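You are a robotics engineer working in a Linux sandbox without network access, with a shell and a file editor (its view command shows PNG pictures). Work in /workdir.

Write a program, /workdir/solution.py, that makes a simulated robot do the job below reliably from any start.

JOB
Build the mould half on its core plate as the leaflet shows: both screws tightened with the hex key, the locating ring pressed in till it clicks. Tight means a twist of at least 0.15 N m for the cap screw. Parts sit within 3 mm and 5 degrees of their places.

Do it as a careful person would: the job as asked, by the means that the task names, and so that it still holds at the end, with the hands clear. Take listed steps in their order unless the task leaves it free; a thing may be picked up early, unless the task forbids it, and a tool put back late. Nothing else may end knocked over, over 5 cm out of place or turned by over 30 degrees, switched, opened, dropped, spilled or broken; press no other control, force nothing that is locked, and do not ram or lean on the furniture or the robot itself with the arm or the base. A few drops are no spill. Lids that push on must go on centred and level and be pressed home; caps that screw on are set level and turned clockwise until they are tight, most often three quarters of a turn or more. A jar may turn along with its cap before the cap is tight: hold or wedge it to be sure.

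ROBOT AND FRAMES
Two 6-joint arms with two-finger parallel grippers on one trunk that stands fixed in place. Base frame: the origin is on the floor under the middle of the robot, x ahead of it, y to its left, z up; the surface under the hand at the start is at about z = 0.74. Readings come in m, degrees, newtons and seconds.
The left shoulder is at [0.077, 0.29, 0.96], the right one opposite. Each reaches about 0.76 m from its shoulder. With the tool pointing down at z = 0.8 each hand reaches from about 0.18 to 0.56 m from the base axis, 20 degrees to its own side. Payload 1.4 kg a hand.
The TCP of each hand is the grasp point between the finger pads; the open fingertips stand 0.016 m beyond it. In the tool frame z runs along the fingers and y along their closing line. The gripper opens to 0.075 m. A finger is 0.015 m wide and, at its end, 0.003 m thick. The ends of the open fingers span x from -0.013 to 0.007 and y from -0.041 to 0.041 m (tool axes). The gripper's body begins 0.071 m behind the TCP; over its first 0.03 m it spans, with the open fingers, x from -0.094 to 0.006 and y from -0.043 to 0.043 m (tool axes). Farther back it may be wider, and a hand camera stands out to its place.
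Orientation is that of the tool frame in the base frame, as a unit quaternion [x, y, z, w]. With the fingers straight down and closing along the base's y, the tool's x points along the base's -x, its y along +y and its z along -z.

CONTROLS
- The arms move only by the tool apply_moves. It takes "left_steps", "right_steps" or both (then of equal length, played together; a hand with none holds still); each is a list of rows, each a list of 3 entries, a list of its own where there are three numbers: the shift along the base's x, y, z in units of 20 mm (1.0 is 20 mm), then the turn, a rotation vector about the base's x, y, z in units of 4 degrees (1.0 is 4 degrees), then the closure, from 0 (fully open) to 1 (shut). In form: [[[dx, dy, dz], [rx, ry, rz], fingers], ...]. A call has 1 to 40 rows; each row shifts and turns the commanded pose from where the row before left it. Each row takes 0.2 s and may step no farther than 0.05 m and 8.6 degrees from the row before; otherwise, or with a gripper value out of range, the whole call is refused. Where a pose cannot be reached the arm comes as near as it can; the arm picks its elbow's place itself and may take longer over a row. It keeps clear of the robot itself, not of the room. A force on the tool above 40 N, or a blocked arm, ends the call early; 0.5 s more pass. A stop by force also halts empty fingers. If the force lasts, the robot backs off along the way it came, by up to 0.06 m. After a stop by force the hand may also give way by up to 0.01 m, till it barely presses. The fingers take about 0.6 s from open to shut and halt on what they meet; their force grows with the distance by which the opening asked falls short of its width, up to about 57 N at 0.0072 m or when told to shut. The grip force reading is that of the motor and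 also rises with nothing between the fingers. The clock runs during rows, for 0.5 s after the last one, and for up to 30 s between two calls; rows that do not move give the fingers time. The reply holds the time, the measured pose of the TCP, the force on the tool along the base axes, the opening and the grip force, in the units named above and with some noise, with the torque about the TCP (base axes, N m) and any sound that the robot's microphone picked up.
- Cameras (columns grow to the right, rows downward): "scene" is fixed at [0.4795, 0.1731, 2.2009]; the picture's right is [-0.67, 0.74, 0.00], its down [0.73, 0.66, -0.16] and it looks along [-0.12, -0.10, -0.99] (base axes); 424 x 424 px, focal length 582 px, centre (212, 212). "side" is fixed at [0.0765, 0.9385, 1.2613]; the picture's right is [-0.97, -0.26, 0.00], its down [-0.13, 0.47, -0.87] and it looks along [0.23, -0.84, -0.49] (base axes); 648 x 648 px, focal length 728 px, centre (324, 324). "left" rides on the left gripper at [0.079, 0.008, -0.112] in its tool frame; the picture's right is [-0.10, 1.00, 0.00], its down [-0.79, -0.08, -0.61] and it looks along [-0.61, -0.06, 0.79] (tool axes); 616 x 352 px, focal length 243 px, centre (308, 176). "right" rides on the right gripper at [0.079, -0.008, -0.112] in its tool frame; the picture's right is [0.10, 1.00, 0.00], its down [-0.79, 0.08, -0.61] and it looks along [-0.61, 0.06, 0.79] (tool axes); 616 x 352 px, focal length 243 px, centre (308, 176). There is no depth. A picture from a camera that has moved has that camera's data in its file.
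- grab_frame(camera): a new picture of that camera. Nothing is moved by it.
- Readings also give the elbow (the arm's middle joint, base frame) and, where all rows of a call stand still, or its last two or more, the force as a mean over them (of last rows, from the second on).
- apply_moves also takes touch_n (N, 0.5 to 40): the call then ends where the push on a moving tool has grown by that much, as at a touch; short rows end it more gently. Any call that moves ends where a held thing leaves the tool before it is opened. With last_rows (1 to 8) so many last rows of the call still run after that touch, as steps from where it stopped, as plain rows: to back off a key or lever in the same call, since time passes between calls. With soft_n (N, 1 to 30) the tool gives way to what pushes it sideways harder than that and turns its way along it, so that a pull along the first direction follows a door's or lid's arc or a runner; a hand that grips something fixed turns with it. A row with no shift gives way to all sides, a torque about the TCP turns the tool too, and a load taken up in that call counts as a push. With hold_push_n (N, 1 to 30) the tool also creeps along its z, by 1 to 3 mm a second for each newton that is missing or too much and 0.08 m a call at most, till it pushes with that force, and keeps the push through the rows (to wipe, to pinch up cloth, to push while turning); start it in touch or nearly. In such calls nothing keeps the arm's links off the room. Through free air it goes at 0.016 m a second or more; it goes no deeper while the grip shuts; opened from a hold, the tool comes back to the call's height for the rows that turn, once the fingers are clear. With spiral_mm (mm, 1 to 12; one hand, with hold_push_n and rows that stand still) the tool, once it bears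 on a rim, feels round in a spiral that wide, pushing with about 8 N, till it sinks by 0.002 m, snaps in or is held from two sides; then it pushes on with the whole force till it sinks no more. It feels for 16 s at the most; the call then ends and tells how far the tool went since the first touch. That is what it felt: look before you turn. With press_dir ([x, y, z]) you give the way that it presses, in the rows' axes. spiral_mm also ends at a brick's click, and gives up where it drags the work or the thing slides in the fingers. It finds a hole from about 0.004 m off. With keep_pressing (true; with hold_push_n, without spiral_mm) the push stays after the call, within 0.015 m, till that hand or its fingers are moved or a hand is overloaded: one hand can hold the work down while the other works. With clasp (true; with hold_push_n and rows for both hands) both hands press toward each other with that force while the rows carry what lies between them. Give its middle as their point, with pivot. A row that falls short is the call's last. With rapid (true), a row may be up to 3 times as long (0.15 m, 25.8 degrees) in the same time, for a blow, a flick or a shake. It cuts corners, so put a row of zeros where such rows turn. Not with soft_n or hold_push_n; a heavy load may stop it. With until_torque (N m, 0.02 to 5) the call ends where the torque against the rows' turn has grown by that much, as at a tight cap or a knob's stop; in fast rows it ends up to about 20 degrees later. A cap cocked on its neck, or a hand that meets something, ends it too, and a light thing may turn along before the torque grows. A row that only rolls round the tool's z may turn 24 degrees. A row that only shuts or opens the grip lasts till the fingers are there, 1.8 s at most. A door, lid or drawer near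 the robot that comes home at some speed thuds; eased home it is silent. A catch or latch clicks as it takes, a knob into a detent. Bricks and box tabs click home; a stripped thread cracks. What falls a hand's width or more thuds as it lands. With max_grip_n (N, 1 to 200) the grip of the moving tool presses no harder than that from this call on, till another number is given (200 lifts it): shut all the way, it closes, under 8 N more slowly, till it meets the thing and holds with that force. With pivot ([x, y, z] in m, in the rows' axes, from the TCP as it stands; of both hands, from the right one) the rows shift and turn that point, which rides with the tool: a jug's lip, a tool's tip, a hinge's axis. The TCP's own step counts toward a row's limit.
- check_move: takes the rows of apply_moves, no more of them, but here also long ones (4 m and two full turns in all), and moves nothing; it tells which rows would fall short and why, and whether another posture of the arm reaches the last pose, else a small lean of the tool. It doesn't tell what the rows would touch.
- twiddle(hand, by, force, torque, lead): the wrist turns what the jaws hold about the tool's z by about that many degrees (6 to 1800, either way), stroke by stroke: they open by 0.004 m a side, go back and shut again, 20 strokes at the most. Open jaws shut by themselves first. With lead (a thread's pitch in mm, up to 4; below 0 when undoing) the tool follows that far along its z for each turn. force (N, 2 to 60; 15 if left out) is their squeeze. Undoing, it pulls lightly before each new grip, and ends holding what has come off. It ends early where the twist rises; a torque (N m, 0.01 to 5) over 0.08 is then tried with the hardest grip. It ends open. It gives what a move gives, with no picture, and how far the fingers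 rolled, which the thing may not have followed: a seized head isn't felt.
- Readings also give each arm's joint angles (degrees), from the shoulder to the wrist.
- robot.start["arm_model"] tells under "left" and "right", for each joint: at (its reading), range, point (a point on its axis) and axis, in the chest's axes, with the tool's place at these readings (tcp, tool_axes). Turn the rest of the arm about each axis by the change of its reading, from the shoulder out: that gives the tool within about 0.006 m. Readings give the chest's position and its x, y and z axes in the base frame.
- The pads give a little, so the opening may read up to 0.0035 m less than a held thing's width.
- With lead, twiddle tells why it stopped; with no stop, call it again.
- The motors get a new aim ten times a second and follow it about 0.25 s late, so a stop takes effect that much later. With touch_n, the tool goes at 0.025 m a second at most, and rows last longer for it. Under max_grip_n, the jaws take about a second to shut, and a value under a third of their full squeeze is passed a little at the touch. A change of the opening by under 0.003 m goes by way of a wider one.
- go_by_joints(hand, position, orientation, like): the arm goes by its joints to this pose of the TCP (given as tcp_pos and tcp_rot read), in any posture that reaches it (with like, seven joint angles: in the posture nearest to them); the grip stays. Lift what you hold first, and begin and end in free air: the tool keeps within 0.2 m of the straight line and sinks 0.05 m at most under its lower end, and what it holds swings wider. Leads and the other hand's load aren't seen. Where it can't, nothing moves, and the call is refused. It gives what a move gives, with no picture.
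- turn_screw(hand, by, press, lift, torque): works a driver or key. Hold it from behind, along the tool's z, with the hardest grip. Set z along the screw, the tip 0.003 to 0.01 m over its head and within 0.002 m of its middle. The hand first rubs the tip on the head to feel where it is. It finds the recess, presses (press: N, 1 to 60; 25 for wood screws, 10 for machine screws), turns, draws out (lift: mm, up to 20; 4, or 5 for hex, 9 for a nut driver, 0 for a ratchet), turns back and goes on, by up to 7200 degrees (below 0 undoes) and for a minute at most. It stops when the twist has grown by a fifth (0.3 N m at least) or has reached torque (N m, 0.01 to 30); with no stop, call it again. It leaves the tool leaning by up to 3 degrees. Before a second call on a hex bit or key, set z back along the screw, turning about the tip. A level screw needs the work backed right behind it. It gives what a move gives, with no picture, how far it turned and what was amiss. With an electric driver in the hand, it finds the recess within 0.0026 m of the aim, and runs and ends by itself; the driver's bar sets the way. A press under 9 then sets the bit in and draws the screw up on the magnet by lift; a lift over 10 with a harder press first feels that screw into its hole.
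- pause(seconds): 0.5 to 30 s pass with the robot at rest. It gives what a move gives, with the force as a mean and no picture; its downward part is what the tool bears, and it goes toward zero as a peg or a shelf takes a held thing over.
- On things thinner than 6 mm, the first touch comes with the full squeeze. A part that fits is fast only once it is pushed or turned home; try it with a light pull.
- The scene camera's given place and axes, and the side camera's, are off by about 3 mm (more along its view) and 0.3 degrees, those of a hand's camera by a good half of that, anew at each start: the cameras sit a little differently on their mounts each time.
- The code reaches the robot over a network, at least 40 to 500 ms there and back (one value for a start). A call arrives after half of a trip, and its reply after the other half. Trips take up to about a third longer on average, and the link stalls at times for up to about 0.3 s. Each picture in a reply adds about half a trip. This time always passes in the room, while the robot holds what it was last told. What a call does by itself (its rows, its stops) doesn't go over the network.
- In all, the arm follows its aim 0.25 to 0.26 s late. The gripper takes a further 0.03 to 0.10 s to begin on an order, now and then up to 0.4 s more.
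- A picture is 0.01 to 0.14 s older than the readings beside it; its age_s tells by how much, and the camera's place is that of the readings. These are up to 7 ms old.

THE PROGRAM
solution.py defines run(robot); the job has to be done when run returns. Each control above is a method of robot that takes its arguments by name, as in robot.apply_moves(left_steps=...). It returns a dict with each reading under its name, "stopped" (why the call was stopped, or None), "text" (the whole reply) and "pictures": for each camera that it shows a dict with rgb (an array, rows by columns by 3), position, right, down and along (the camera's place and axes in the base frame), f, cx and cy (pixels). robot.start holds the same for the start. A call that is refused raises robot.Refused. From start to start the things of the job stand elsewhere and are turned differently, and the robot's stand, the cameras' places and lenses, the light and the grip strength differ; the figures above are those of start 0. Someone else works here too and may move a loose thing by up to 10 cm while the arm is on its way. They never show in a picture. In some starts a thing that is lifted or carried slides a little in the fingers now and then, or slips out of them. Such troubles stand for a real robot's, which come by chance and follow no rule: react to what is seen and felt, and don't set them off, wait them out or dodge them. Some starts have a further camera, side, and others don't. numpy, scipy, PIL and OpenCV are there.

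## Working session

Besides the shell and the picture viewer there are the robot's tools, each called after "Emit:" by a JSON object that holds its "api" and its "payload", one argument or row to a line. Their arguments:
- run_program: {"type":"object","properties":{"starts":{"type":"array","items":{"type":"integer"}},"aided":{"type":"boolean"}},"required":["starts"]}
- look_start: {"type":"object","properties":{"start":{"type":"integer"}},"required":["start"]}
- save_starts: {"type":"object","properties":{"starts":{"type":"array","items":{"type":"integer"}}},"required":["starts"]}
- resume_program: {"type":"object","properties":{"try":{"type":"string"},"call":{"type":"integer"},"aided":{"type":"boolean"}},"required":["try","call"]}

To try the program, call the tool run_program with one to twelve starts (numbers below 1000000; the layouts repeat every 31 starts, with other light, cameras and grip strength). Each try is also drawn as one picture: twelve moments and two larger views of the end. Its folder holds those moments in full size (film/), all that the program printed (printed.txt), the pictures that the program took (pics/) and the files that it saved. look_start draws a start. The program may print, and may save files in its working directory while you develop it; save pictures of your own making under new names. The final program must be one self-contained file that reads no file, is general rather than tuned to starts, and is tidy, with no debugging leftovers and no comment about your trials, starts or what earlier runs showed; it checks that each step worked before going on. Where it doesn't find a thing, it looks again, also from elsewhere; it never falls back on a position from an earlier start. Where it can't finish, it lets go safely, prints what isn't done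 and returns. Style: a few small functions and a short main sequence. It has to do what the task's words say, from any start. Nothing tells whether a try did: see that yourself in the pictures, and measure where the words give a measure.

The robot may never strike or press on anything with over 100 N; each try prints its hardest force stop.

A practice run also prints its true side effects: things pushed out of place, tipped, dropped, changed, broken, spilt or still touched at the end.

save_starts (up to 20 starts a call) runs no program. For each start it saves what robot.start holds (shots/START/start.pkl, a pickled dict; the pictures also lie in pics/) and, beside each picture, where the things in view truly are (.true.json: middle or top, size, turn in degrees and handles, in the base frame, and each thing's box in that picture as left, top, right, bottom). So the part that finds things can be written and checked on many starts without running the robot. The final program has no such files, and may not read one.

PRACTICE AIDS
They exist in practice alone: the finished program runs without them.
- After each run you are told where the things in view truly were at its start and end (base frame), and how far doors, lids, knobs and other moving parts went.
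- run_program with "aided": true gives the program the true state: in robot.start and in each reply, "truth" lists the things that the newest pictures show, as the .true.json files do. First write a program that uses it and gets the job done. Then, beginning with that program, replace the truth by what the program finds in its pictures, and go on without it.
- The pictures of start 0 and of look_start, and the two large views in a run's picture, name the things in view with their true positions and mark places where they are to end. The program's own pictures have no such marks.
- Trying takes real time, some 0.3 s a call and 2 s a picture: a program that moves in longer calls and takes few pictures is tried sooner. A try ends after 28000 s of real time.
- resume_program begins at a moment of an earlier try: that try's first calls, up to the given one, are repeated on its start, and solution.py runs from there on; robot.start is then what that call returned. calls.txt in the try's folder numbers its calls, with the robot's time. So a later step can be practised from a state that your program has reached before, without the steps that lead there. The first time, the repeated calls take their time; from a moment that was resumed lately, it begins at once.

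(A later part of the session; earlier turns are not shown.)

```bash
cd /workdir; ls; wc -l src/*; cat src/a_geometry.py src/b_vision.py
```

```text
ba.py
bak
build.py
cal0.py
cm.py
corefits.pkl
cr.py
d2.py
dev.py
dims.py
ed.py
ev.sh
exlib.py
exlib2.py
hs.py
kf.py
kin0.py
kv.py
ld.py
lg.sh
lib.py
mont.py
o1
pics
rp.py
runs
sh.py
shots
sm.sh
smoke.py
solution.py
src
st.py
start0
stats.py
t1.py
t10.py
t11.py
t12.py
t13.py
t14.py
t15.py
t16.py
t17.py
t18.py
t19.py
t2.py
t3.py
t4.py
t5.py
t6.py
t7.py
t8.py
t9.py
tops.py
tw.py
v
views.pkl
views2.pkl
vis0.py
x_a.py
x_main.py
x_short.py
x_survey.py
x_touch.py
  241 src/a_geometry.py
  156 src/b_vision.py
  227 src/c_belief.py
   97 src/d_find.py
   85 src/e_terrain.py
  167 src/f_arm.py
  237 src/g_world.py
   91 src/h_plan.py
  268 src/i_handle.py
  112 src/j_screw.py
   77 src/k_main.py
 1758 total
"""Builds the mould half on its core plate.

One filter keeps the places of all things and the errors of both arms, from edges
in the pictures. Lengths are in mm, angles in degrees, poses are 4 x 4 matrices.
"""
import collections
import functools
import itertools

import cv2
import numpy as np
from numpy.linalg import inv, norm
from scipy.ndimage import map_coordinates
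from scipy.spatial import ConvexHull
from scipy.spatial.transform import Rotation

X, Y, Z = range(3)
BOTH = (1, -1)
RAD = np.pi / 180
TABLE = 740.0
RANDOM = np.random.default_rng(0)


class Trouble(Exception):
    """A step did not work."""


class Moved(Trouble):
    """A thing is not where it was last seen."""


class OutOfReach(Trouble):
    """No grip suits."""


class Stopped(Trouble):
    """A move ended early."""


# ---------------------------------------------------------------- poses

def shift(x=0.0, y=0.0, z=0.0):
    pose = np.zeros(np.broadcast(x, y, z).shape + (4, 4)) + np.eye(4)
    pose[..., X, 3], pose[..., Y, 3], pose[..., Z, 3] = x, y, z
    return pose


def turn(axis, degrees):
    angle = np.radians(degrees)
    pose = np.zeros(angle.shape + (4, 4)) + np.eye(4)
    i, j = (axis + 1) % 3, (axis + 2) % 3
    pose[..., i, i] = pose[..., j, j] = np.cos(angle)
    pose[..., j, i], pose[..., i, j] = np.sin(angle), -np.sin(angle)
    return pose


def twist(step):
    """The pose for a shift and a rotation vector."""
    step = np.asarray(step, float)
    pose = shift(*step[..., :3].T)
    pose[..., :3, :3] = Rotation.from_rotvec(step[..., 3:] * RAD).as_matrix()
    return pose


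def gap(start, end):
    """The shift and rotation vector that lead from one pose to another, in the first one's axes."""
    step = inv(start) @ end
    return np.concatenate([step[..., :3, 3], Rotation.from_matrix(step[..., :3, :3]).as_rotvec() / RAD], -1)


def adjoint(pose):
    """Carries small twists from a pose's own axes into its parent's."""
    x, y, z = pose[:3, 3] * RAD
    matrix = np.zeros((6, 6))
    matrix[:3, :3] = matrix[3:, 3:] = pose[:3, :3]
    matrix[:3, 3:] = [[0, -z, y], [z, 0, -x], [-y, x, 0]] @ pose[:3, :3]
    return matrix


def spread_of(sigma, about=np.eye(4)):
    """The covariance of a pose that may be shifted along and turned about some axes, given in its own."""
    return adjoint(about) @ np.diag(np.square(sigma)) @ adjoint(about).T


def level_axes(pose):
    """The base frame's axes at a pose's origin, in the pose's own axes."""
    return inv(pose) @ shift(*pose[:3, 3])


def rotate(pose, vectors):
    return vectors @ pose[..., :3, :3].swapaxes(-1, -2)


def carry(pose, points):
    return rotate(pose, points) + pose[..., None, :3, 3]


# ---------------------------------------------------------------- shapes
# An edge point is a row: place, direction, and the radius of the rod whose outline it is.

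def line(start, end, radius=0.0):
    way = np.subtract(end, start, dtype=float)
    count = max(1, round(norm(way)))
    places = start + np.outer((np.arange(count) + 0.5) / count, way)
    return np.c_[places, np.tile([*way / norm(way), radius], (count, 1))]


def circle(x, y, z, radius, count=None):
    angle = np.linspace(0, 2 * np.pi, count or round(6.3 * radius), endpoint=False)
    cos, sin, zero = np.cos(angle), np.sin(angle), 0 * angle
    return np.c_[x + radius * cos, y + radius * sin, z + zero, -sin, cos, zero, zero]


def holes(spots, z, radius):
    return [circle(x, y, z, radius) for x, y in spots]


def box(length, width, low, high, x=0.0, y=0.0):
    """A solid: its corners and its edges."""
    corners = np.array([(x + i * length / 2, y + j * width / 2, z) for i in BOTH for j in BOTH for z in (low, high)])
    return corners, [line(a, b) for a, b in itertools.combinations(corners, 2) if np.sum(a != b) == 1]


def rounded(solid, radius):
    """A box grown all round by a radius; only its outline shows."""
    ways = np.array([way for way in itertools.product((-1, 0, 1), repeat=3) if any(way)])
    corners = solid[0][:, None] + radius * ways / norm(ways, axis=1, keepdims=True)
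    return corners.reshape(-1, 3), [edge + np.eye(7)[6] * side * radius for edge in solid[1] for side in BOTH]


def rod(radius, low, high, x=0.0, y=0.0):
    corners = np.vstack([circle(x, y, z, radius, 12)[:, :3] for z in (low, high)])
    sides = [line((x, y, low), (x, y, high), side * radius) for side in BOTH]
    return corners, sides + [circle(x, y, z, radius) for z in (low, high)]


class Shape:
    """Convex solids with further edges drawn on them; the origin is the middle of the foot."""

    def __init__(self, solids, marks=()):
        self.solids = [np.array(corners, float) for corners, _ in solids]
        self.corners = np.vstack(self.solids)
        self.size, self.top = np.ptp(self.corners, axis=0), self.corners[:, Z].max()
        edges = [edge for _, some in solids for edge in some] + list(marks)
        self.edges = np.random.default_rng(0).permutation(np.vstack(edges))
        self.body = RANDOM.dirichlet(np.full(len(self.solids[0]), 2 / len(self.solids[0])), 150) @ self.solids[0]
        self.body[::2, Z] = self.solids[0][:, Z].max()
        planes = [np.unique(ConvexHull(c).equations.round(4), axis=0) for c in self.solids]
        self.planes = np.stack([np.resize(p, (max(map(len, planes)), 4)) for p in planes], 1).astype('f4')

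    def hides(self, eye, points, margin):
        """Which points this shape, grown by a margin, hides from an eye (all in its own axes)."""
        slope = self.planes[..., :3] @ (points - eye).T.astype('f4') + 1e-9
        reach = (margin - self.planes @ np.r_[eye, 1]).astype('f4')[..., None] / slope
        enters, leaves = np.where(slope < 0, reach, 0).max(0), np.where(slope > 0, reach, 1).min(0)
        return (enters < leaves).any(0)

    def facing(self, eye, count):
        """Of so many edge points, those that the shape turns to an eye."""
        edges = self.edges[:count].copy()
        aside = np.cross(edges[:, 3:6], edges[:, :3] - eye)
        room = (aside ** 2).sum(1) - edges[:, 6] ** 2
        edges[:, :3] += aside * (edges[:, 6] / np.sqrt(np.maximum(room, 1)))[:, None]
        return edges[(room > edges[:, 6] ** 2) & ~self.hides(eye, edges[:, :3], -0.1)]


CENTRE = [(0, 0)]
CAVITIES = [(17 * i, 16 * j) for i in BOTH for j in BOTH]
GUIDES = [(46 * i, 0) for i in BOTH]
PILLARS = [(74 * i, 18 * j) for i in BOTH for j in BOTH]
THREADS = [(74 * i, 0) for i in BOTH]


def leaflet_shape():
    """A sheet with a printed grid; it leans back along x from its lower edge."""
    def spot(up, across, back=0):
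        return up * 0.5 + back, 210 - across, up * 0.866 + 2
    steps = np.linspace(0, 304, 12)
    strips = [([spot(up, across, back) for up in pair for across in (0, 420) for back in (0, 0.1)], [])
              for pair in zip(steps, steps[1:])]
    rows = [line(spot(up, 0), spot(up, 420)) for up in (0, 98, 187, 273, 304)]
    sides = [line(spot(0, across), spot(304, across)) for across in (0, 420)]
    columns = [line(spot(98, across), spot(273, across)) for across in (88, 168, 249, 330)]
    return Shape(strips, rows + 2 * sides + columns)


# hue: the middle of a coloured thing's hues; seats: where it goes on the core plate; gates: the heights over
# its seat at which it enters a hole; falls: how it may lie after a fall.
Kind = collections.namedtuple('Kind', 'shape hue pinches seats gates falls', defaults=(None, (), (), (), ()))
# Where the fingers may take a thing: its width there, the height of their tips, the tool's yaw and shifts.
Pinch = collections.namedtuple('Pinch', 'width height yaw offsets', defaults=(0, (0,)))


def seats(spots, z):
    return [shift(x, y, z) for x, y in spots]


def plate(length, height, marks, hue, level, gate):
    pinch = Pinch(56, 0.8, 0, (0, 12, -12, 25, -25, 40, -40))
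    return Kind(Shape([box(length, 56, 0, height)], marks), hue, [pinch], seats(CENTRE, level), [gate])


def bolt(head, shank, neck, top, hue, places, gates):
    lying = turn(Y, 90 - (head - shank) / neck / RAD)
    return Kind(Shape([rod(head, neck, top), rod(shank, 1.6, neck)]), hue, [Pinch(12, top - 11.5)], places, gates, [lying])


KINDS = {
    'leaflet': Kind(leaflet_shape()),
    'core plate': Kind(Shape([box(180, 90, 0, 24)] + [rod(3.9, 24, 83.5, *s) for s in GUIDES]
                             + [rod(3.9, 24, 93.5, *s) for s in PILLARS],
                             holes(CAVITIES, 24, 11.2) + holes(CENTRE, 24, 3) + holes(THREADS, 24, 3.6))),
    'rack': Kind(Shape([box(210, 80, 0, 36, 90, 24)])),
    'clamp plate': plate(180, 12, holes(PILLARS + THREADS, 12, 4.6) + holes(CENTRE, 12, 19.1), None, 86, 8),
    'pin retainer': plate(116, 12, holes(GUIDES, 12, 4) + holes(CAVITIES + CENTRE, 12, 6.2), 2, 60, 24),
    'ejector plate': plate(116, 9, holes(GUIDES, 9, 4.1), 222, 72, 12),
    'support plate': plate(116, 10, holes(GUIDES, 10, 4) + holes(CAVITIES + CENTRE, 10, 3.15), None, 24, 60),
    'spacer block': Kind(Shape([box(24, 56, 0, 62)], [circle(0, y, z, 4.1) for y in (-18, 0, 18) for z in (0, 62)]), None,
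                         [Pinch(56, 42), Pinch(24, 46, 90)], seats(THREADS, 24), [70], [turn(Y, 90), turn(X, 90)]),
    'locating ring': Kind(Shape([rod(18, 0, 11)], holes(CENTRE, 11, 8.4)), 42, [Pinch(36, 2)], seats(CENTRE, 93), [5]),
    'core insert': Kind(Shape([rod(10.8, 15.3, 22.6), rod(8.6, 0, 15.3)], holes(CENTRE, 22.6, 3.8) + holes(CENTRE, 0, 3.1)),
                        22, [Pinch(22, 12.5), Pinch(18, -1)], seats(CAVITIES, 1), [23, 15.5], [turn(Y, 82), turn(Y, 180)]),
    'return spring': Kind(Shape([rod(9.6, 0, 26)], holes(CENTRE, 26, 4.6) + holes(CENTRE, 0, 4.6)), 45,
                          [Pinch(19, 8)], seats(GUIDES, 34), [50], [turn(Y, 90)]),
    'sprue puller': bolt(5.7, 2.85, 51, 57, 44, seats(CENTRE, 15), [57, 50, 19]),
    'ejector pin': bolt(5.6, 2.85, 63, 69, None, seats(CAVITIES, 3), [69, 62, 31, 21]),
    'cap screw': bolt(6.1, 3.6, 81.2, 88.9, None, seats(THREADS, 23.5), [74.5, 62.5]),
    'hex key': Kind(Shape([rounded(box(61.7, 8, 74.6, 84), 4), rod(3.2, 1, 70.6)]), 18, [Pinch(16, 70), Pinch(70, 71, 90)],
                    (), [30], [turn(X, 86.5)]),
}
RACK_PLACES = {'ejector pin': seats([(0, 0), (45, 0), (90, 0), (135, 0)], 6), 'sprue puller': seats([(180, 0)], 6),
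               'cap screw': seats([(22.5, 48), (67.5, 48)], 6), 'hex key': seats([(140, 48)], 6)}


def joined(items):
    """One shape from several with their poses."""
    return Shape([(carry(pose, corners), []) for shape, pose in items for corners in shape.solids],
                 [np.c_[carry(pose, shape.edges[:, :3]), rotate(pose, shape.edges[:, 3:6]), shape.edges[:, 6]]
                  for shape, pose in items])


# ---------------------------------------------------------------- pictures

class Picture:
    """A camera's picture. Pixels are complex numbers; poses are given in the camera's axes."""

    def __init__(self, data):
        self.rgb = np.asarray(data['rgb'])
        self.focal, self.centre = data['f'], complex(data['cx'] - 0.5, data['cy'] - 0.5)
        self.told = shift(*np.multiply(data['position'], 1000))
        axes = np.transpose([data['right'], data['down'], data['along']])
        self.told[:3, :3] = Rotation.from_matrix(axes).as_matrix()
        image = cv2.GaussianBlur(self.rgb.astype('f4'), (0, 0), 0.5)
        self.slopes = [cv2.Scharr(image, -1, 1 - i, i, scale=1 / 32) for i in (0, 1)]
        across, down = self.slopes
        xx, yy, xy = (cv2.transform(p, np.ones((1, 3))) for p in (across * across, down * down, across * down))
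        self.tensor = cv2.merge([xx - yy, 2 * xy, xx + yy])
        self.grain = 3 + 4 * float(np.quantile(self.tensor[::4, ::4, 2], 0.4))
        self.white = np.full(3, 150.0)
        self.fields, self.blockers, self.unexplained = {}, [], np.ones(self.rgb.shape[:2], 'u1')

    def pixels(self, points):
        return self.centre + (points[..., X] + 1j * points[..., Y]) * (self.focal / np.maximum(points[..., Z], 1))

    def inside(self, pixels, border=3):
        rows, columns = self.rgb.shape[:2]
        return (abs(pixels.real - columns / 2) < columns / 2 - border) & (abs(pixels.imag - rows / 2) < rows / 2 - border)

    def trace(self, pose, edges):
        """The pixels of edge points, and their ways in pixels per mm."""
        points = carry(pose, edges[:, :3])
        pixels = self.pixels(points)
        return pixels, self.pixels(points + rotate(pose, edges[:, 3:6])) - pixels

    def field(self, blur):
        """Each pixel's doubled edge direction, long on clear edges that stand out from those around."""
        if blur not in self.fields:
            tensor = cv2.GaussianBlur(self.tensor, (0, 0), blur)
            field = tensor[..., :2] / -(tensor[..., 2:] + self.grain / blur)
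            self.fields[blur] = (field - 0.7 * cv2.blur(field, (17, 17))) * self.unexplained[..., None]
        return self.fields[blur]

    def cover(self, shape, pose, only_edges=False):
        """Leaves what a known shape covers, or only its edges, out of further searches."""
        if only_edges:
            for pixel in self.trace(pose, shape.facing(inv(pose)[:3, 3], 4000))[0]:
                cv2.circle(self.unexplained, (round(pixel.real), round(pixel.imag)), 1, 0, -1)
        for corners in [] if only_edges else shape.solids:
            points = carry(pose, corners)
            if points[:, Z].max() > 30:
                pixels = self.pixels(np.maximum(points, (-np.inf, -np.inf, 10)))
                cv2.fillConvexPoly(self.unexplained, cv2.convexHull(np.c_[pixels.real, pixels.imag].round().astype('i4')), 0)
        for field in self.fields.values():
            field[self.unexplained == 0] = 0

    def colours(self, points, skip=None):
        """The colours at those of the points that are in view."""
        pixels = self.pixels(points[self.unblocked(points, skip)]).round()
        return self.rgb[pixels.imag.astype(int), pixels.real.astype(int)].astype('f4')

    def agreement(self, poses, edges, blur):
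        """How well the picture's edges run along the given ones, for each pose."""
        scores = []
        for some in np.array_split(poses.astype('f4'), 1 + len(poses) * len(edges) // 30000):
            pixels, ways = self.trace(some, edges.astype('f4'))
            seen = sample(self.field(blur), pixels, cv2.INTER_NEAREST).view('c8')[..., 0]
            scores.append((seen * ways.conj() / (ways + 1e-9)).real.mean(-1))
        return np.concatenate(scores)

    def unblocked(self, points, skip=None):
        """Which points are in view, hidden by nothing that is known."""
        pixels = self.pixels(points)
        free = self.inside(pixels) & (points[:, Z] > 20)
        for owner, shape, back, margin, frame in self.blockers:
            near = free & (pixels.real > frame[0]) & (pixels.real < frame[1])
            near &= (pixels.imag > frame[2]) & (pixels.imag < frame[3])
            if owner is not skip and near.any():
                free[near] = ~shape.hides(back[:3, 3], carry(back, points[near]), margin)
        return free

    def block(self, owner, shape, pose, margin):
        pixels = self.pixels(carry(pose, shape.corners))
        frame = pixels.real.min() - 9, pixels.real.max() + 9, pixels.imag.min() - 9, pixels.imag.max() + 9
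        self.blockers.append((owner, shape, inv(pose), margin, frame))

    def outline(self, shape, pose, skip=None, count=900):
        """The visible edge points of a shape, and their share of those that face the camera."""
        edges = shape.facing(inv(pose)[:3, 3], count)
        free = self.unblocked(carry(pose, edges[:, :3]), skip)
        return edges[free], free.sum() / max(len(free), 1)

    def nearest_edges(self, pixels, normals, reach):
        """How far along each normal an edge lies, and how clear it is (0 to 1)."""
        steps = np.arange(-reach - 0.5, reach + 0.6, 0.5)
        across, down = (sample(s, pixels[:, None] + normals[:, None] * steps, cv2.INTER_CUBIC) for s in self.slopes)
        cos, sin = normals.real[:, None, None].astype('f4'), normals.imag[:, None, None].astype('f4')
        steep, askew = (np.sqrt(np.einsum('ijk,ijk->ij', s, s)) for s in (across * cos + down * sin, down * cos - across * sin))
        before, here, after = steep[:, :-2], steep[:, 1:-1], steep[:, 2:]
        peaks = (here >= before) & (here > after) & (here > 1.8 * askew[:, 1:-1])
        best = np.arange(len(pixels)), (peaks * np.sqrt(here) * np.exp(-(steps[1:-1] / reach) ** 2)).argmax(1)
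        before, here, after, found = before[best], here[best], after[best], peaks[best]
        between = found * 0.25 * (before - after) / np.minimum(before - 2 * here + after, -1e-6)
        return steps[best[1] + 1] + between, found * here ** 2 / (here ** 2 + self.grain)

    def leverage(self, pose, edges):
        """Edge pixels, normals, pixels per mm along them, and how a twist moves them along the normals."""
        pixels, ways = self.trace(pose, edges)
        normals = 1j * ways / (abs(ways) + 1e-9)
        outward = ((pixels - self.centre) * normals.conj()).real / self.focal
        depth = carry(pose, edges[:, :3])[:, Z:]
        pull = (np.c_[normals.real, normals.imag, -outward] * self.focal / depth) @ pose[:3, :3]
        return pixels, normals, abs(ways), np.c_[pull, np.cross(edges[:, :3], pull) * RAD]

    def search(self, pose, edges, spread):
        """The twist, among those likely under a covariance, that best lays the edges on the picture's."""
        root = np.linalg.cholesky(spread)
        doubt = np.quantile(norm(self.leverage(pose, edges)[3] @ root, axis=1), 0.8)
        best, scale = np.zeros((1, 6)), 1.5
        while doubt * scale > 1.2:
            count = int(np.clip(8 * (doubt * scale) ** 2, 120, 2500))
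            tries = np.r_[best, np.resize(best, (count, 6)) + scale * RANDOM.normal(size=(count, 6)) @ root.T]
            score = self.agreement(pose @ twist(tries), edges, 2.0 if doubt * scale > 6 else 1.0)
            score -= 0.002 * ((tries @ inv(root).T) ** 2).sum(1)
            best, scale = tries[np.argsort(-score)[:max(3, count // 60)]], scale * 0.55
        return best[0]

    def match(self, shape, pose, spread, skip=None):
        """Fits a shape near a pose of a given covariance; None if too little of it is in view."""
        edges, share = self.outline(shape, pose, skip)
        if len(edges) < 25:
            return None
        step, prior = self.search(pose, edges[:130], spread), inv(spread)
        if norm(step) > 3:
            edges, share = self.outline(shape, pose @ twist(step), skip)
            if len(edges) < 25:
                return None
        for reach in (3.5, 2.5, 1.5, 1.5):
            pixels, normals, length, lever = self.leverage(pose @ twist(step), edges)
            offsets, clear = self.nearest_edges(pixels, normals, reach)
            change = np.zeros(6)
            for _ in range(3):
                miss = offsets - lever @ change
                weight = 1.5 * clear * np.minimum(length, 1.5) / (1 + (3 * miss / reach) ** 2) ** 2
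                gain = lever.T * weight @ lever
                change = np.linalg.solve(gain + prior, lever.T @ (weight * offsets) - prior @ step)
            step = step + change
        support = np.average(clear * (abs(miss) < 0.8), weights=length)
        return Match(step, gain, support, share, step @ prior @ step)


def sample(image, pixels, method):
    return cv2.remap(image, pixels.real.astype('f4'), pixels.imag.astype('f4'), method)


Match = collections.namedtuple('Match', 'step gain support share surprise')
```

```bash
cd /workdir; cat src/c_belief.py src/d_find.py
```

```text
# ---------------------------------------------------------------- what is believed

class Belief:
    """The joint covariance of all unknowns."""

    def __init__(self):
        self.unknowns, self.cov = [], np.zeros((0, 0))

    def correct(self, jacobian, spread, step, gain):
        link = self.cov @ jacobian.T @ inv(spread)
        self.cov -= link @ (spread - inv(inv(spread) + gain)) @ link.T
        self.cov = (self.cov + self.cov.T) / 2
        steps = (link @ step).reshape(-1, 6)
        for unknown, numbers, pose in zip(self.unknowns, steps, twist(steps)):
            unknown.nudge(numbers, pose)


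class Unknown:
    """Six estimated numbers."""

    def __init__(self, belief, sigma, value=0.0):
        self.belief, self.value = belief, np.zeros(6) + value
        self.slots = slice(len(belief.cov), len(belief.cov) + 6)
        belief.unknowns.append(self)
        belief.cov = np.pad(belief.cov, (0, 6))
        self.doubt(spread_of(sigma))

    def doubt(self, spread, keep=1.0):
        """Keeps so much of what is known and adds new uncertainty."""
        cov, keep = self.belief.cov, np.ones(6) * keep
        self.value *= keep
        cov[self.slots] *= keep[:, None]
        cov[:, self.slots] *= keep
        cov[self.slots, self.slots] += spread

    def nudge(self, numbers, _):
        self.value += numbers


class Frame(Unknown):
    """An estimated pose, relative to a parent or to the robot's base frame."""

    def __init__(self, belief, sigma, local, parent=None):
        super().__init__(belief, sigma)
        self.local, self.parent = local, parent

    def nudge(self, _, pose):
        self.local = self.local @ pose

    @property
    def pose(self):
        return self.parent.pose @ self.local if self.parent else self.local

    def jacobian(self):
        matrix = self.parent.jacobian() if self.parent else np.zeros((6, len(self.belief.cov)))
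        matrix[:, self.slots] = adjoint(self.pose)
        return matrix

    def relative_to(self, other):
        """How the unknowns move this frame, in its own axes, against another one."""
        return adjoint(inv(self.pose)) @ (self.jacobian() - (other.jacobian() if other else 0))

    def attach(self, parent):
        """Gives it another parent, where it is."""
        matrix, cov = self.relative_to(parent), self.belief.cov
        cov[self.slots] = matrix @ cov
        cov[:, self.slots] = cov @ matrix.T
        self.local, self.parent = inv(parent.pose) @ self.pose if parent else self.pose, parent

    def rebase(self, axes):
        """Gives it other axes, where it is."""
        matrix, cov = adjoint(inv(axes)), self.belief.cov
        cov[self.slots] = matrix @ cov[self.slots]
        cov[:, self.slots] = cov[:, self.slots] @ matrix.T
        self.local = self.local @ axes

    def put(self, parent, local, spread):
        self.parent, self.local = parent, local
        self.doubt(spread, keep=0)


class Thing(Frame):
    """A thing of the job. Its holes are those on the rack and the core plate in which it may stand."""

    def __init__(self, belief, name, kind):
        super().__init__(belief, np.ones(6), np.eye(4))
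        self.name, self.kind, self.shape = name, kind, kind.shape
        self.lost, self.fallen, self.fitted = True, False, False
        self.seen, self.match, self.holes = None, None, {}
        self.round = abs(self.shape.size[X] - self.shape.size[Y]) < 0.1
        self.flat = self.shape.size[X] > 8 * self.shape.top
        self.symmetries = turn(Z, np.arange(0, 360, 15 if self.round else 180))

    @property
    def known(self):
        return not self.lost and getattr(self.parent, 'known', True)

    @property
    def upright(self):
        return self.pose[Z, Z] > 0.9

    def sits(self, base, seat, slack=2.5):
        """Whether it is in a seat, at most so far above its floor."""
        x, y, z = (self.local - seat)[:3, 3]
        return not self.lost and self.parent is base and np.hypot(x, y) < 2.5 and z < slack

    def resting(self, attitude):
        """Its pose on a level at the origin."""
        return shift(z=-carry(attitude, self.shape.corners)[:, Z].min()) @ attitude

    def rests(self, toppled):
        """The ways in which it may rest on a level; the things from the rack cannot stand."""
        attitudes = [np.eye(4), *(self.kind.falls if toppled else ())]
        return [self.resting(attitude) for attitude in attitudes[self.name in RACK_PLACES:]]


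# ---------------------------------------------------------------- the arms' geometry

JOINT_AXES = Z, Y, Y, Y, X, Z
JOINT_STEPS = shift(), shift(20), shift(z=264), shift(-60, 0, 245), shift(z=74), shift()
JOINT_LOW, JOINT_HIGH = np.array([-125, -60, 14, -88, -88, -118]), np.array([125, 118, 170, 88, 88, 118])
WRIST_TO_TCP = shift(44.3, 0, 166.2)
OPENING = 75.0


def links(joints):
    """The poses of the six joints and of the tool, from the shoulder."""
    poses = [np.eye(4)]
    for axis, step, angle in zip(JOINT_AXES, JOINT_STEPS, np.moveaxis(joints, -1, 0)):
        poses.append(poses[-1] @ step @ turn(axis, angle))
    return poses[1:] + [poses[-1] @ WRIST_TO_TCP]


def solve(pose):
    """The joint angles for tool poses given from the shoulder."""
    x, y, z = np.moveaxis((pose @ inv(WRIST_TO_TCP))[..., :3, 3], -1, 0)
    swing = np.arctan2(y, x)
    axes = turn(Z, -swing / RAD) @ pose
    pitch = np.arctan2(axes[..., X, Z], axes[..., Z, Z]) % (2 * np.pi)
    out, up = np.hypot(x, y) - 74 * np.sin(pitch) - 20, z - 74 * np.cos(pitch)
    upper, lower = 264, np.hypot(245, 60)
    bend = np.arccos(np.clip((out ** 2 + up ** 2 - upper ** 2 - lower ** 2) / (2 * upper * lower), -1, 1))
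    lean = np.arctan2(out, up) - np.arctan2(lower * np.sin(bend), upper + lower * np.cos(bend))
    elbow = bend + np.arctan2(60, 245)
    wrist = -np.arcsin(np.clip(axes[..., Y, Z], -1, 1)), np.arctan2(axes[..., Y, X], axes[..., Y, Y])
    return np.stack([swing, lean, elbow, pitch - lean - elbow, *wrist], -1) / RAD


def screws(poses):
    """The twist that a degree of each joint gives."""
    return np.transpose([adjoint(pose)[:, 3 + axis] for pose, axis in zip(poses, JOINT_AXES)])


def weight_torques(joints):
    """The torques of the arm's own weight, in N m."""
    poses = np.array(links(joints)[:6])
    places = poses[:, :3, 3]
    middles = (places + np.r_[places[1:], carry(poses[5], np.array([[0, 0, 140]]))]) / 2
    masses = np.array([0, 1.5, 1.0, 0.47, 0.4, 0.7])
    moments = np.cross([masses[i:] @ (middles[i:] - places[i]) for i in range(6)], [0, 0, -9.81e-3])
    return (moments * poses[range(6), :3, JOINT_AXES]).sum(1)


@functools.lru_cache(maxsize=None)
def gripper_shape(opening):
    """The fingers and the gripper's body in tool axes, with the edges that the hand's camera sees."""
    profile = [(16, -7.5, 2.7), (13.5, -9.5, 3.2), (4, -16, 5), (-8, -24, 7.7), (-25, -36, 13.8), (-55, -68, 25.5)]
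    solids, marks = [], []
    for side in BOTH:
        rings = [[(x, side * (opening / 2 + y), z) for x, y in ((back, 0), (back, thick), (6, thick), (6, 0))]
                 for z, back, thick in profile]
        solids += [(np.vstack(rings[:4]), []), (np.vstack(rings[3:]), [])]
        marks += [line(a[2], b[2]) for a, b in zip(rings, rings[1:])]
        rear = [(x, side * (opening / 2 + y), z) for x, y, z in FINGER_REAR]
        marks += [line(a, b) for a, b in zip(rear, rear[1:])]
    solids += [(box(100, max(opening + 52, 90), -101, -55, -44)[0], [])]
    return Shape(solids, marks)


FINGER_REAR = [(0, 0.6, 19), (-8, 1.2, 19), (-18, 2.3, 17), (-40, 2.3, -18)]


class Tool:
    """Where a gripper truly is: the joint readings with their estimated errors."""
    PLAY = np.array([0.11, 0.03, 0.03, 0.06, 0.06, 0.06])

    def __init__(self, belief, side):
        self.shoulder = shift(60, 300 * side, 960)
        self.base = Frame(belief, (2.5, 2.5, 2.5, 0.7, 0.7, 0.1), self.shoulder)
        self.offset = Unknown(belief, (1.2, 0.9, 0.9, 2.2, 2.2, 3))
        self.sag = Unknown(belief, (0.001, 0.03, 0.04, 0.15, 0.2, 0.2), (0, 0.04, 0.09, 0.35, 0.5, 0.3))
        self.play = Unknown(belief, self.PLAY)
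        self.joints = self.torques = np.zeros(6)
        self.known = None, None

    def read(self, joints):
        keep = 0.9 * np.exp(-abs(joints - self.joints) / (0.5, 8, 8, 8, 2, 2))
        self.play.doubt(spread_of(self.PLAY * np.sqrt(1 - keep ** 2)), keep)
        self.joints, self.torques = joints, weight_torques(joints)

    def links(self):
        joints = self.joints + self.offset.value + self.sag.value * self.torques + self.play.value
        if not np.array_equal(joints, self.known[0]):
            self.known = joints, np.array(links(joints))
        return self.base.pose @ self.known[1]

    @property
    def pose(self):
        return self.links()[-1]

    def jacobian(self):
        matrix, twists = self.base.jacobian(), screws(self.links())
        matrix[:, self.offset.slots] = matrix[:, self.play.slots] = twists
        matrix[:, self.sag.slots] = twists * self.torques
        return matrix

    def errors(self, joints):
        return self.offset.value + self.sag.value * weight_torques(joints) + self.play.value

    def pose_at(self, joints):
        return self.base.pose @ links(joints + self.errors(joints))[-1]

    def joints_for(self, poses):
        """The joint readings at which the tool truly has these poses, which lie near each other."""
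        joints = solve(inv(self.base.pose) @ poses)
        return joints - self.errors(np.median(joints.reshape(-1, 6), 0) - self.offset.value)

# ---------------------------------------------------------------- finding things

def flat(points):
    return points[..., X] + 1j * points[..., Y]


def on_plane(picture, camera, pixels, height):
    """Where the rays through pixels meet a level, as x + iy."""
    slant = (pixels - picture.centre) / picture.focal
    rays = rotate(camera, np.c_[slant.real, slant.imag, np.ones(len(slant))])
    return flat(camera[:3, 3]) + flat(rays) * (height - camera[Z, 3]) / np.minimum(rays[:, Z], -1e-3)


def worth_searching(spots, camera, margin):
    """Which spots on the table lie within the arms' reach and are not seen at a grazing angle."""
    reach = np.minimum(abs(spots - 60 - 300j), abs(spots - 60 + 300j))
    steep = abs(spots - flat(camera[:3, 3])) < 1.3 * (camera[Z, 3] - TABLE) + margin
    return (reach < 750 + margin) & (spots.real > -150) & (steep | (camera[Z, 3] > TABLE + 550))


def edge_pixels(picture, camera, blur, margin):
    """Pixels on clear edges over the table that no known thing explains, and their directions."""
    field, power = picture.field(blur).view('c8')[..., 0], picture.tensor[..., 2]
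    rows, columns = np.nonzero((abs(field) > 0.35) & (power > picture.grain / 2))
    pixels, ways = columns + 1j * rows, np.exp(0.5j * np.angle(field[rows, columns]))
    beside = [map_coordinates(power, (p.imag, p.real), order=1) for p in (pixels + 1j * ways, pixels - 1j * ways)]
    spots = on_plane(picture, camera, pixels, TABLE)
    keep = (power[rows, columns] > np.maximum(*beside)) & worth_searching(spots, camera, margin)
    return pixels[keep], ways[keep]


def table_colour(picture, camera):
    spots = shift(RANDOM.uniform(170, 800, 1500), RANDOM.uniform(-650, 650, 1500), TABLE)[:, :3, 3]
    colours = np.r_[picture.colours(carry(inv(camera), spots)), [(150, 150, 150)]]
    return np.quantile(colours, 0.65, axis=0)


def looks_like(picture, thing, pose):
    """Whether the colours at a pose, taken against the table's, are those of a thing; None if glare hides them."""
    if thing.name in ('leaflet', 'rack'):
        return True
    colours = picture.colours(carry(pose, thing.shape.body), thing)
    colours = colours[colours.max(1) < 235] / picture.white
    if len(colours) < 15:
        return None if thing.kind.hue else True
    hue, saturation, value = cv2.cvtColor(colours.astype('f4')[None], cv2.COLOR_RGB2HSV)[0].T
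    if thing.kind.hue:
        tinted = saturation > 0.4
        if tinted.mean() < 0.3:
            return None if np.median(value) > 1.1 else False
        return bool(abs(np.median((hue[tinted] - thing.kind.hue + 180) % 360) - 180) < 10)
    if thing.name in ('spacer block', 'cap screw'):
        return bool(np.mean((value < 0.7) & (saturation * value < 0.15)) > 0.5)
    if thing.name == 'ejector pin':
        return bool(np.mean(saturation * np.minimum(value, 0.5) < 0.15) > 0.5)
    return bool(np.mean((saturation < 0.3) & (value > 0.2)) > 0.5)


def lay_on_edges(picture, camera, anchors, size):
    """Places and yaws that lay some level edge of a thing on some edge in the picture."""
    pixels, ways = edge_pixels(picture, camera, 2.0 if size > 100 else 1.0, size)
    some = RANDOM.permutation(np.repeat(np.arange(len(pixels)), int(2 + size / 6)))[:120000]
    anchors, pixels = RANDOM.choice(anchors, len(some)), pixels[some]
    spots, ahead = (on_plane(picture, camera, p, TABLE + anchors[:, Z])
                    for p in (pixels, pixels + ways[some] * RANDOM.choice(BOTH, len(some))))
    yaws = np.angle((ahead - spots) / flat(anchors[:, 3:]))
    return spots - np.exp(1j * yaws) * flat(anchors), yaws


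def guesses(picture, camera, shape, rest, borne, count=10):
    """The likeliest poses of a shape that rests in a given way; borne tells where its middle may be."""
    edges = shape.facing(carry(inv(rest), np.array([[0, 40, 2000]]))[0], 1500)
    level = edges[abs(rotate(rest, edges[:, 3:6])[:, Z]) < 0.15]
    straight = abs(level[:, 3:6]).max(1) == 1
    level = level[straight] if straight.mean() > 0.15 else level
    spots, yaws = lay_on_edges(picture, camera, np.c_[carry(rest, level[:, :3]), rotate(rest, level[:, 3:6])],
                               shape.size.max())
    middles = spots + np.exp(1j * yaws) * flat(carry(rest, shape.solids[0]).mean(0))
    sensible = worth_searching(spots, camera, shape.size.max() / 5) & borne(np.c_[middles.real, middles.imag])
    if shape is KINDS['leaflet'].shape:
        sensible &= (np.cos(yaws - np.angle(spots)) > 0.7) & (abs(spots) > 400)
    spots, yaws = spots[sensible], yaws[sensible]
    if not len(spots):
        return []
    rounds = ((level[:14], 2.0, len(spots) // 6 + 9, 0), (edges[:50], 2.0, 500, 0), (edges[:150], 2.0, 100, 4),
              (edges[:150], 1.3, 50, 2), (edges[:200], 1.0, 100, 0))
    for points, blur, keep, jitter in rounds:
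        poses = shift(spots.real, spots.imag, TABLE) @ turn(Z, yaws / RAD) @ rest
        best = np.argsort(-picture.agreement(inv(camera) @ poses, points, blur))
        if keep <= 100:
            best = best[np.sort(np.unique(np.round(spots[best] / 5), return_index=True)[1])]
        spots, yaws, poses = spots[best[:keep]], yaws[best[:keep]], poses[best[:keep]]
        if jitter:
            noise = jitter * RANDOM.normal(size=(3, 8, len(spots))) * np.sign(np.arange(8))[:, None]
            spots, yaws = (spots + noise[0] + 1j * noise[1]).ravel(), (yaws + noise[2] * 2 / shape.size.max()).ravel()
    return poses[~np.tril(abs(spots[:, None] - spots) < 12, -1).any(1)][:count]
```

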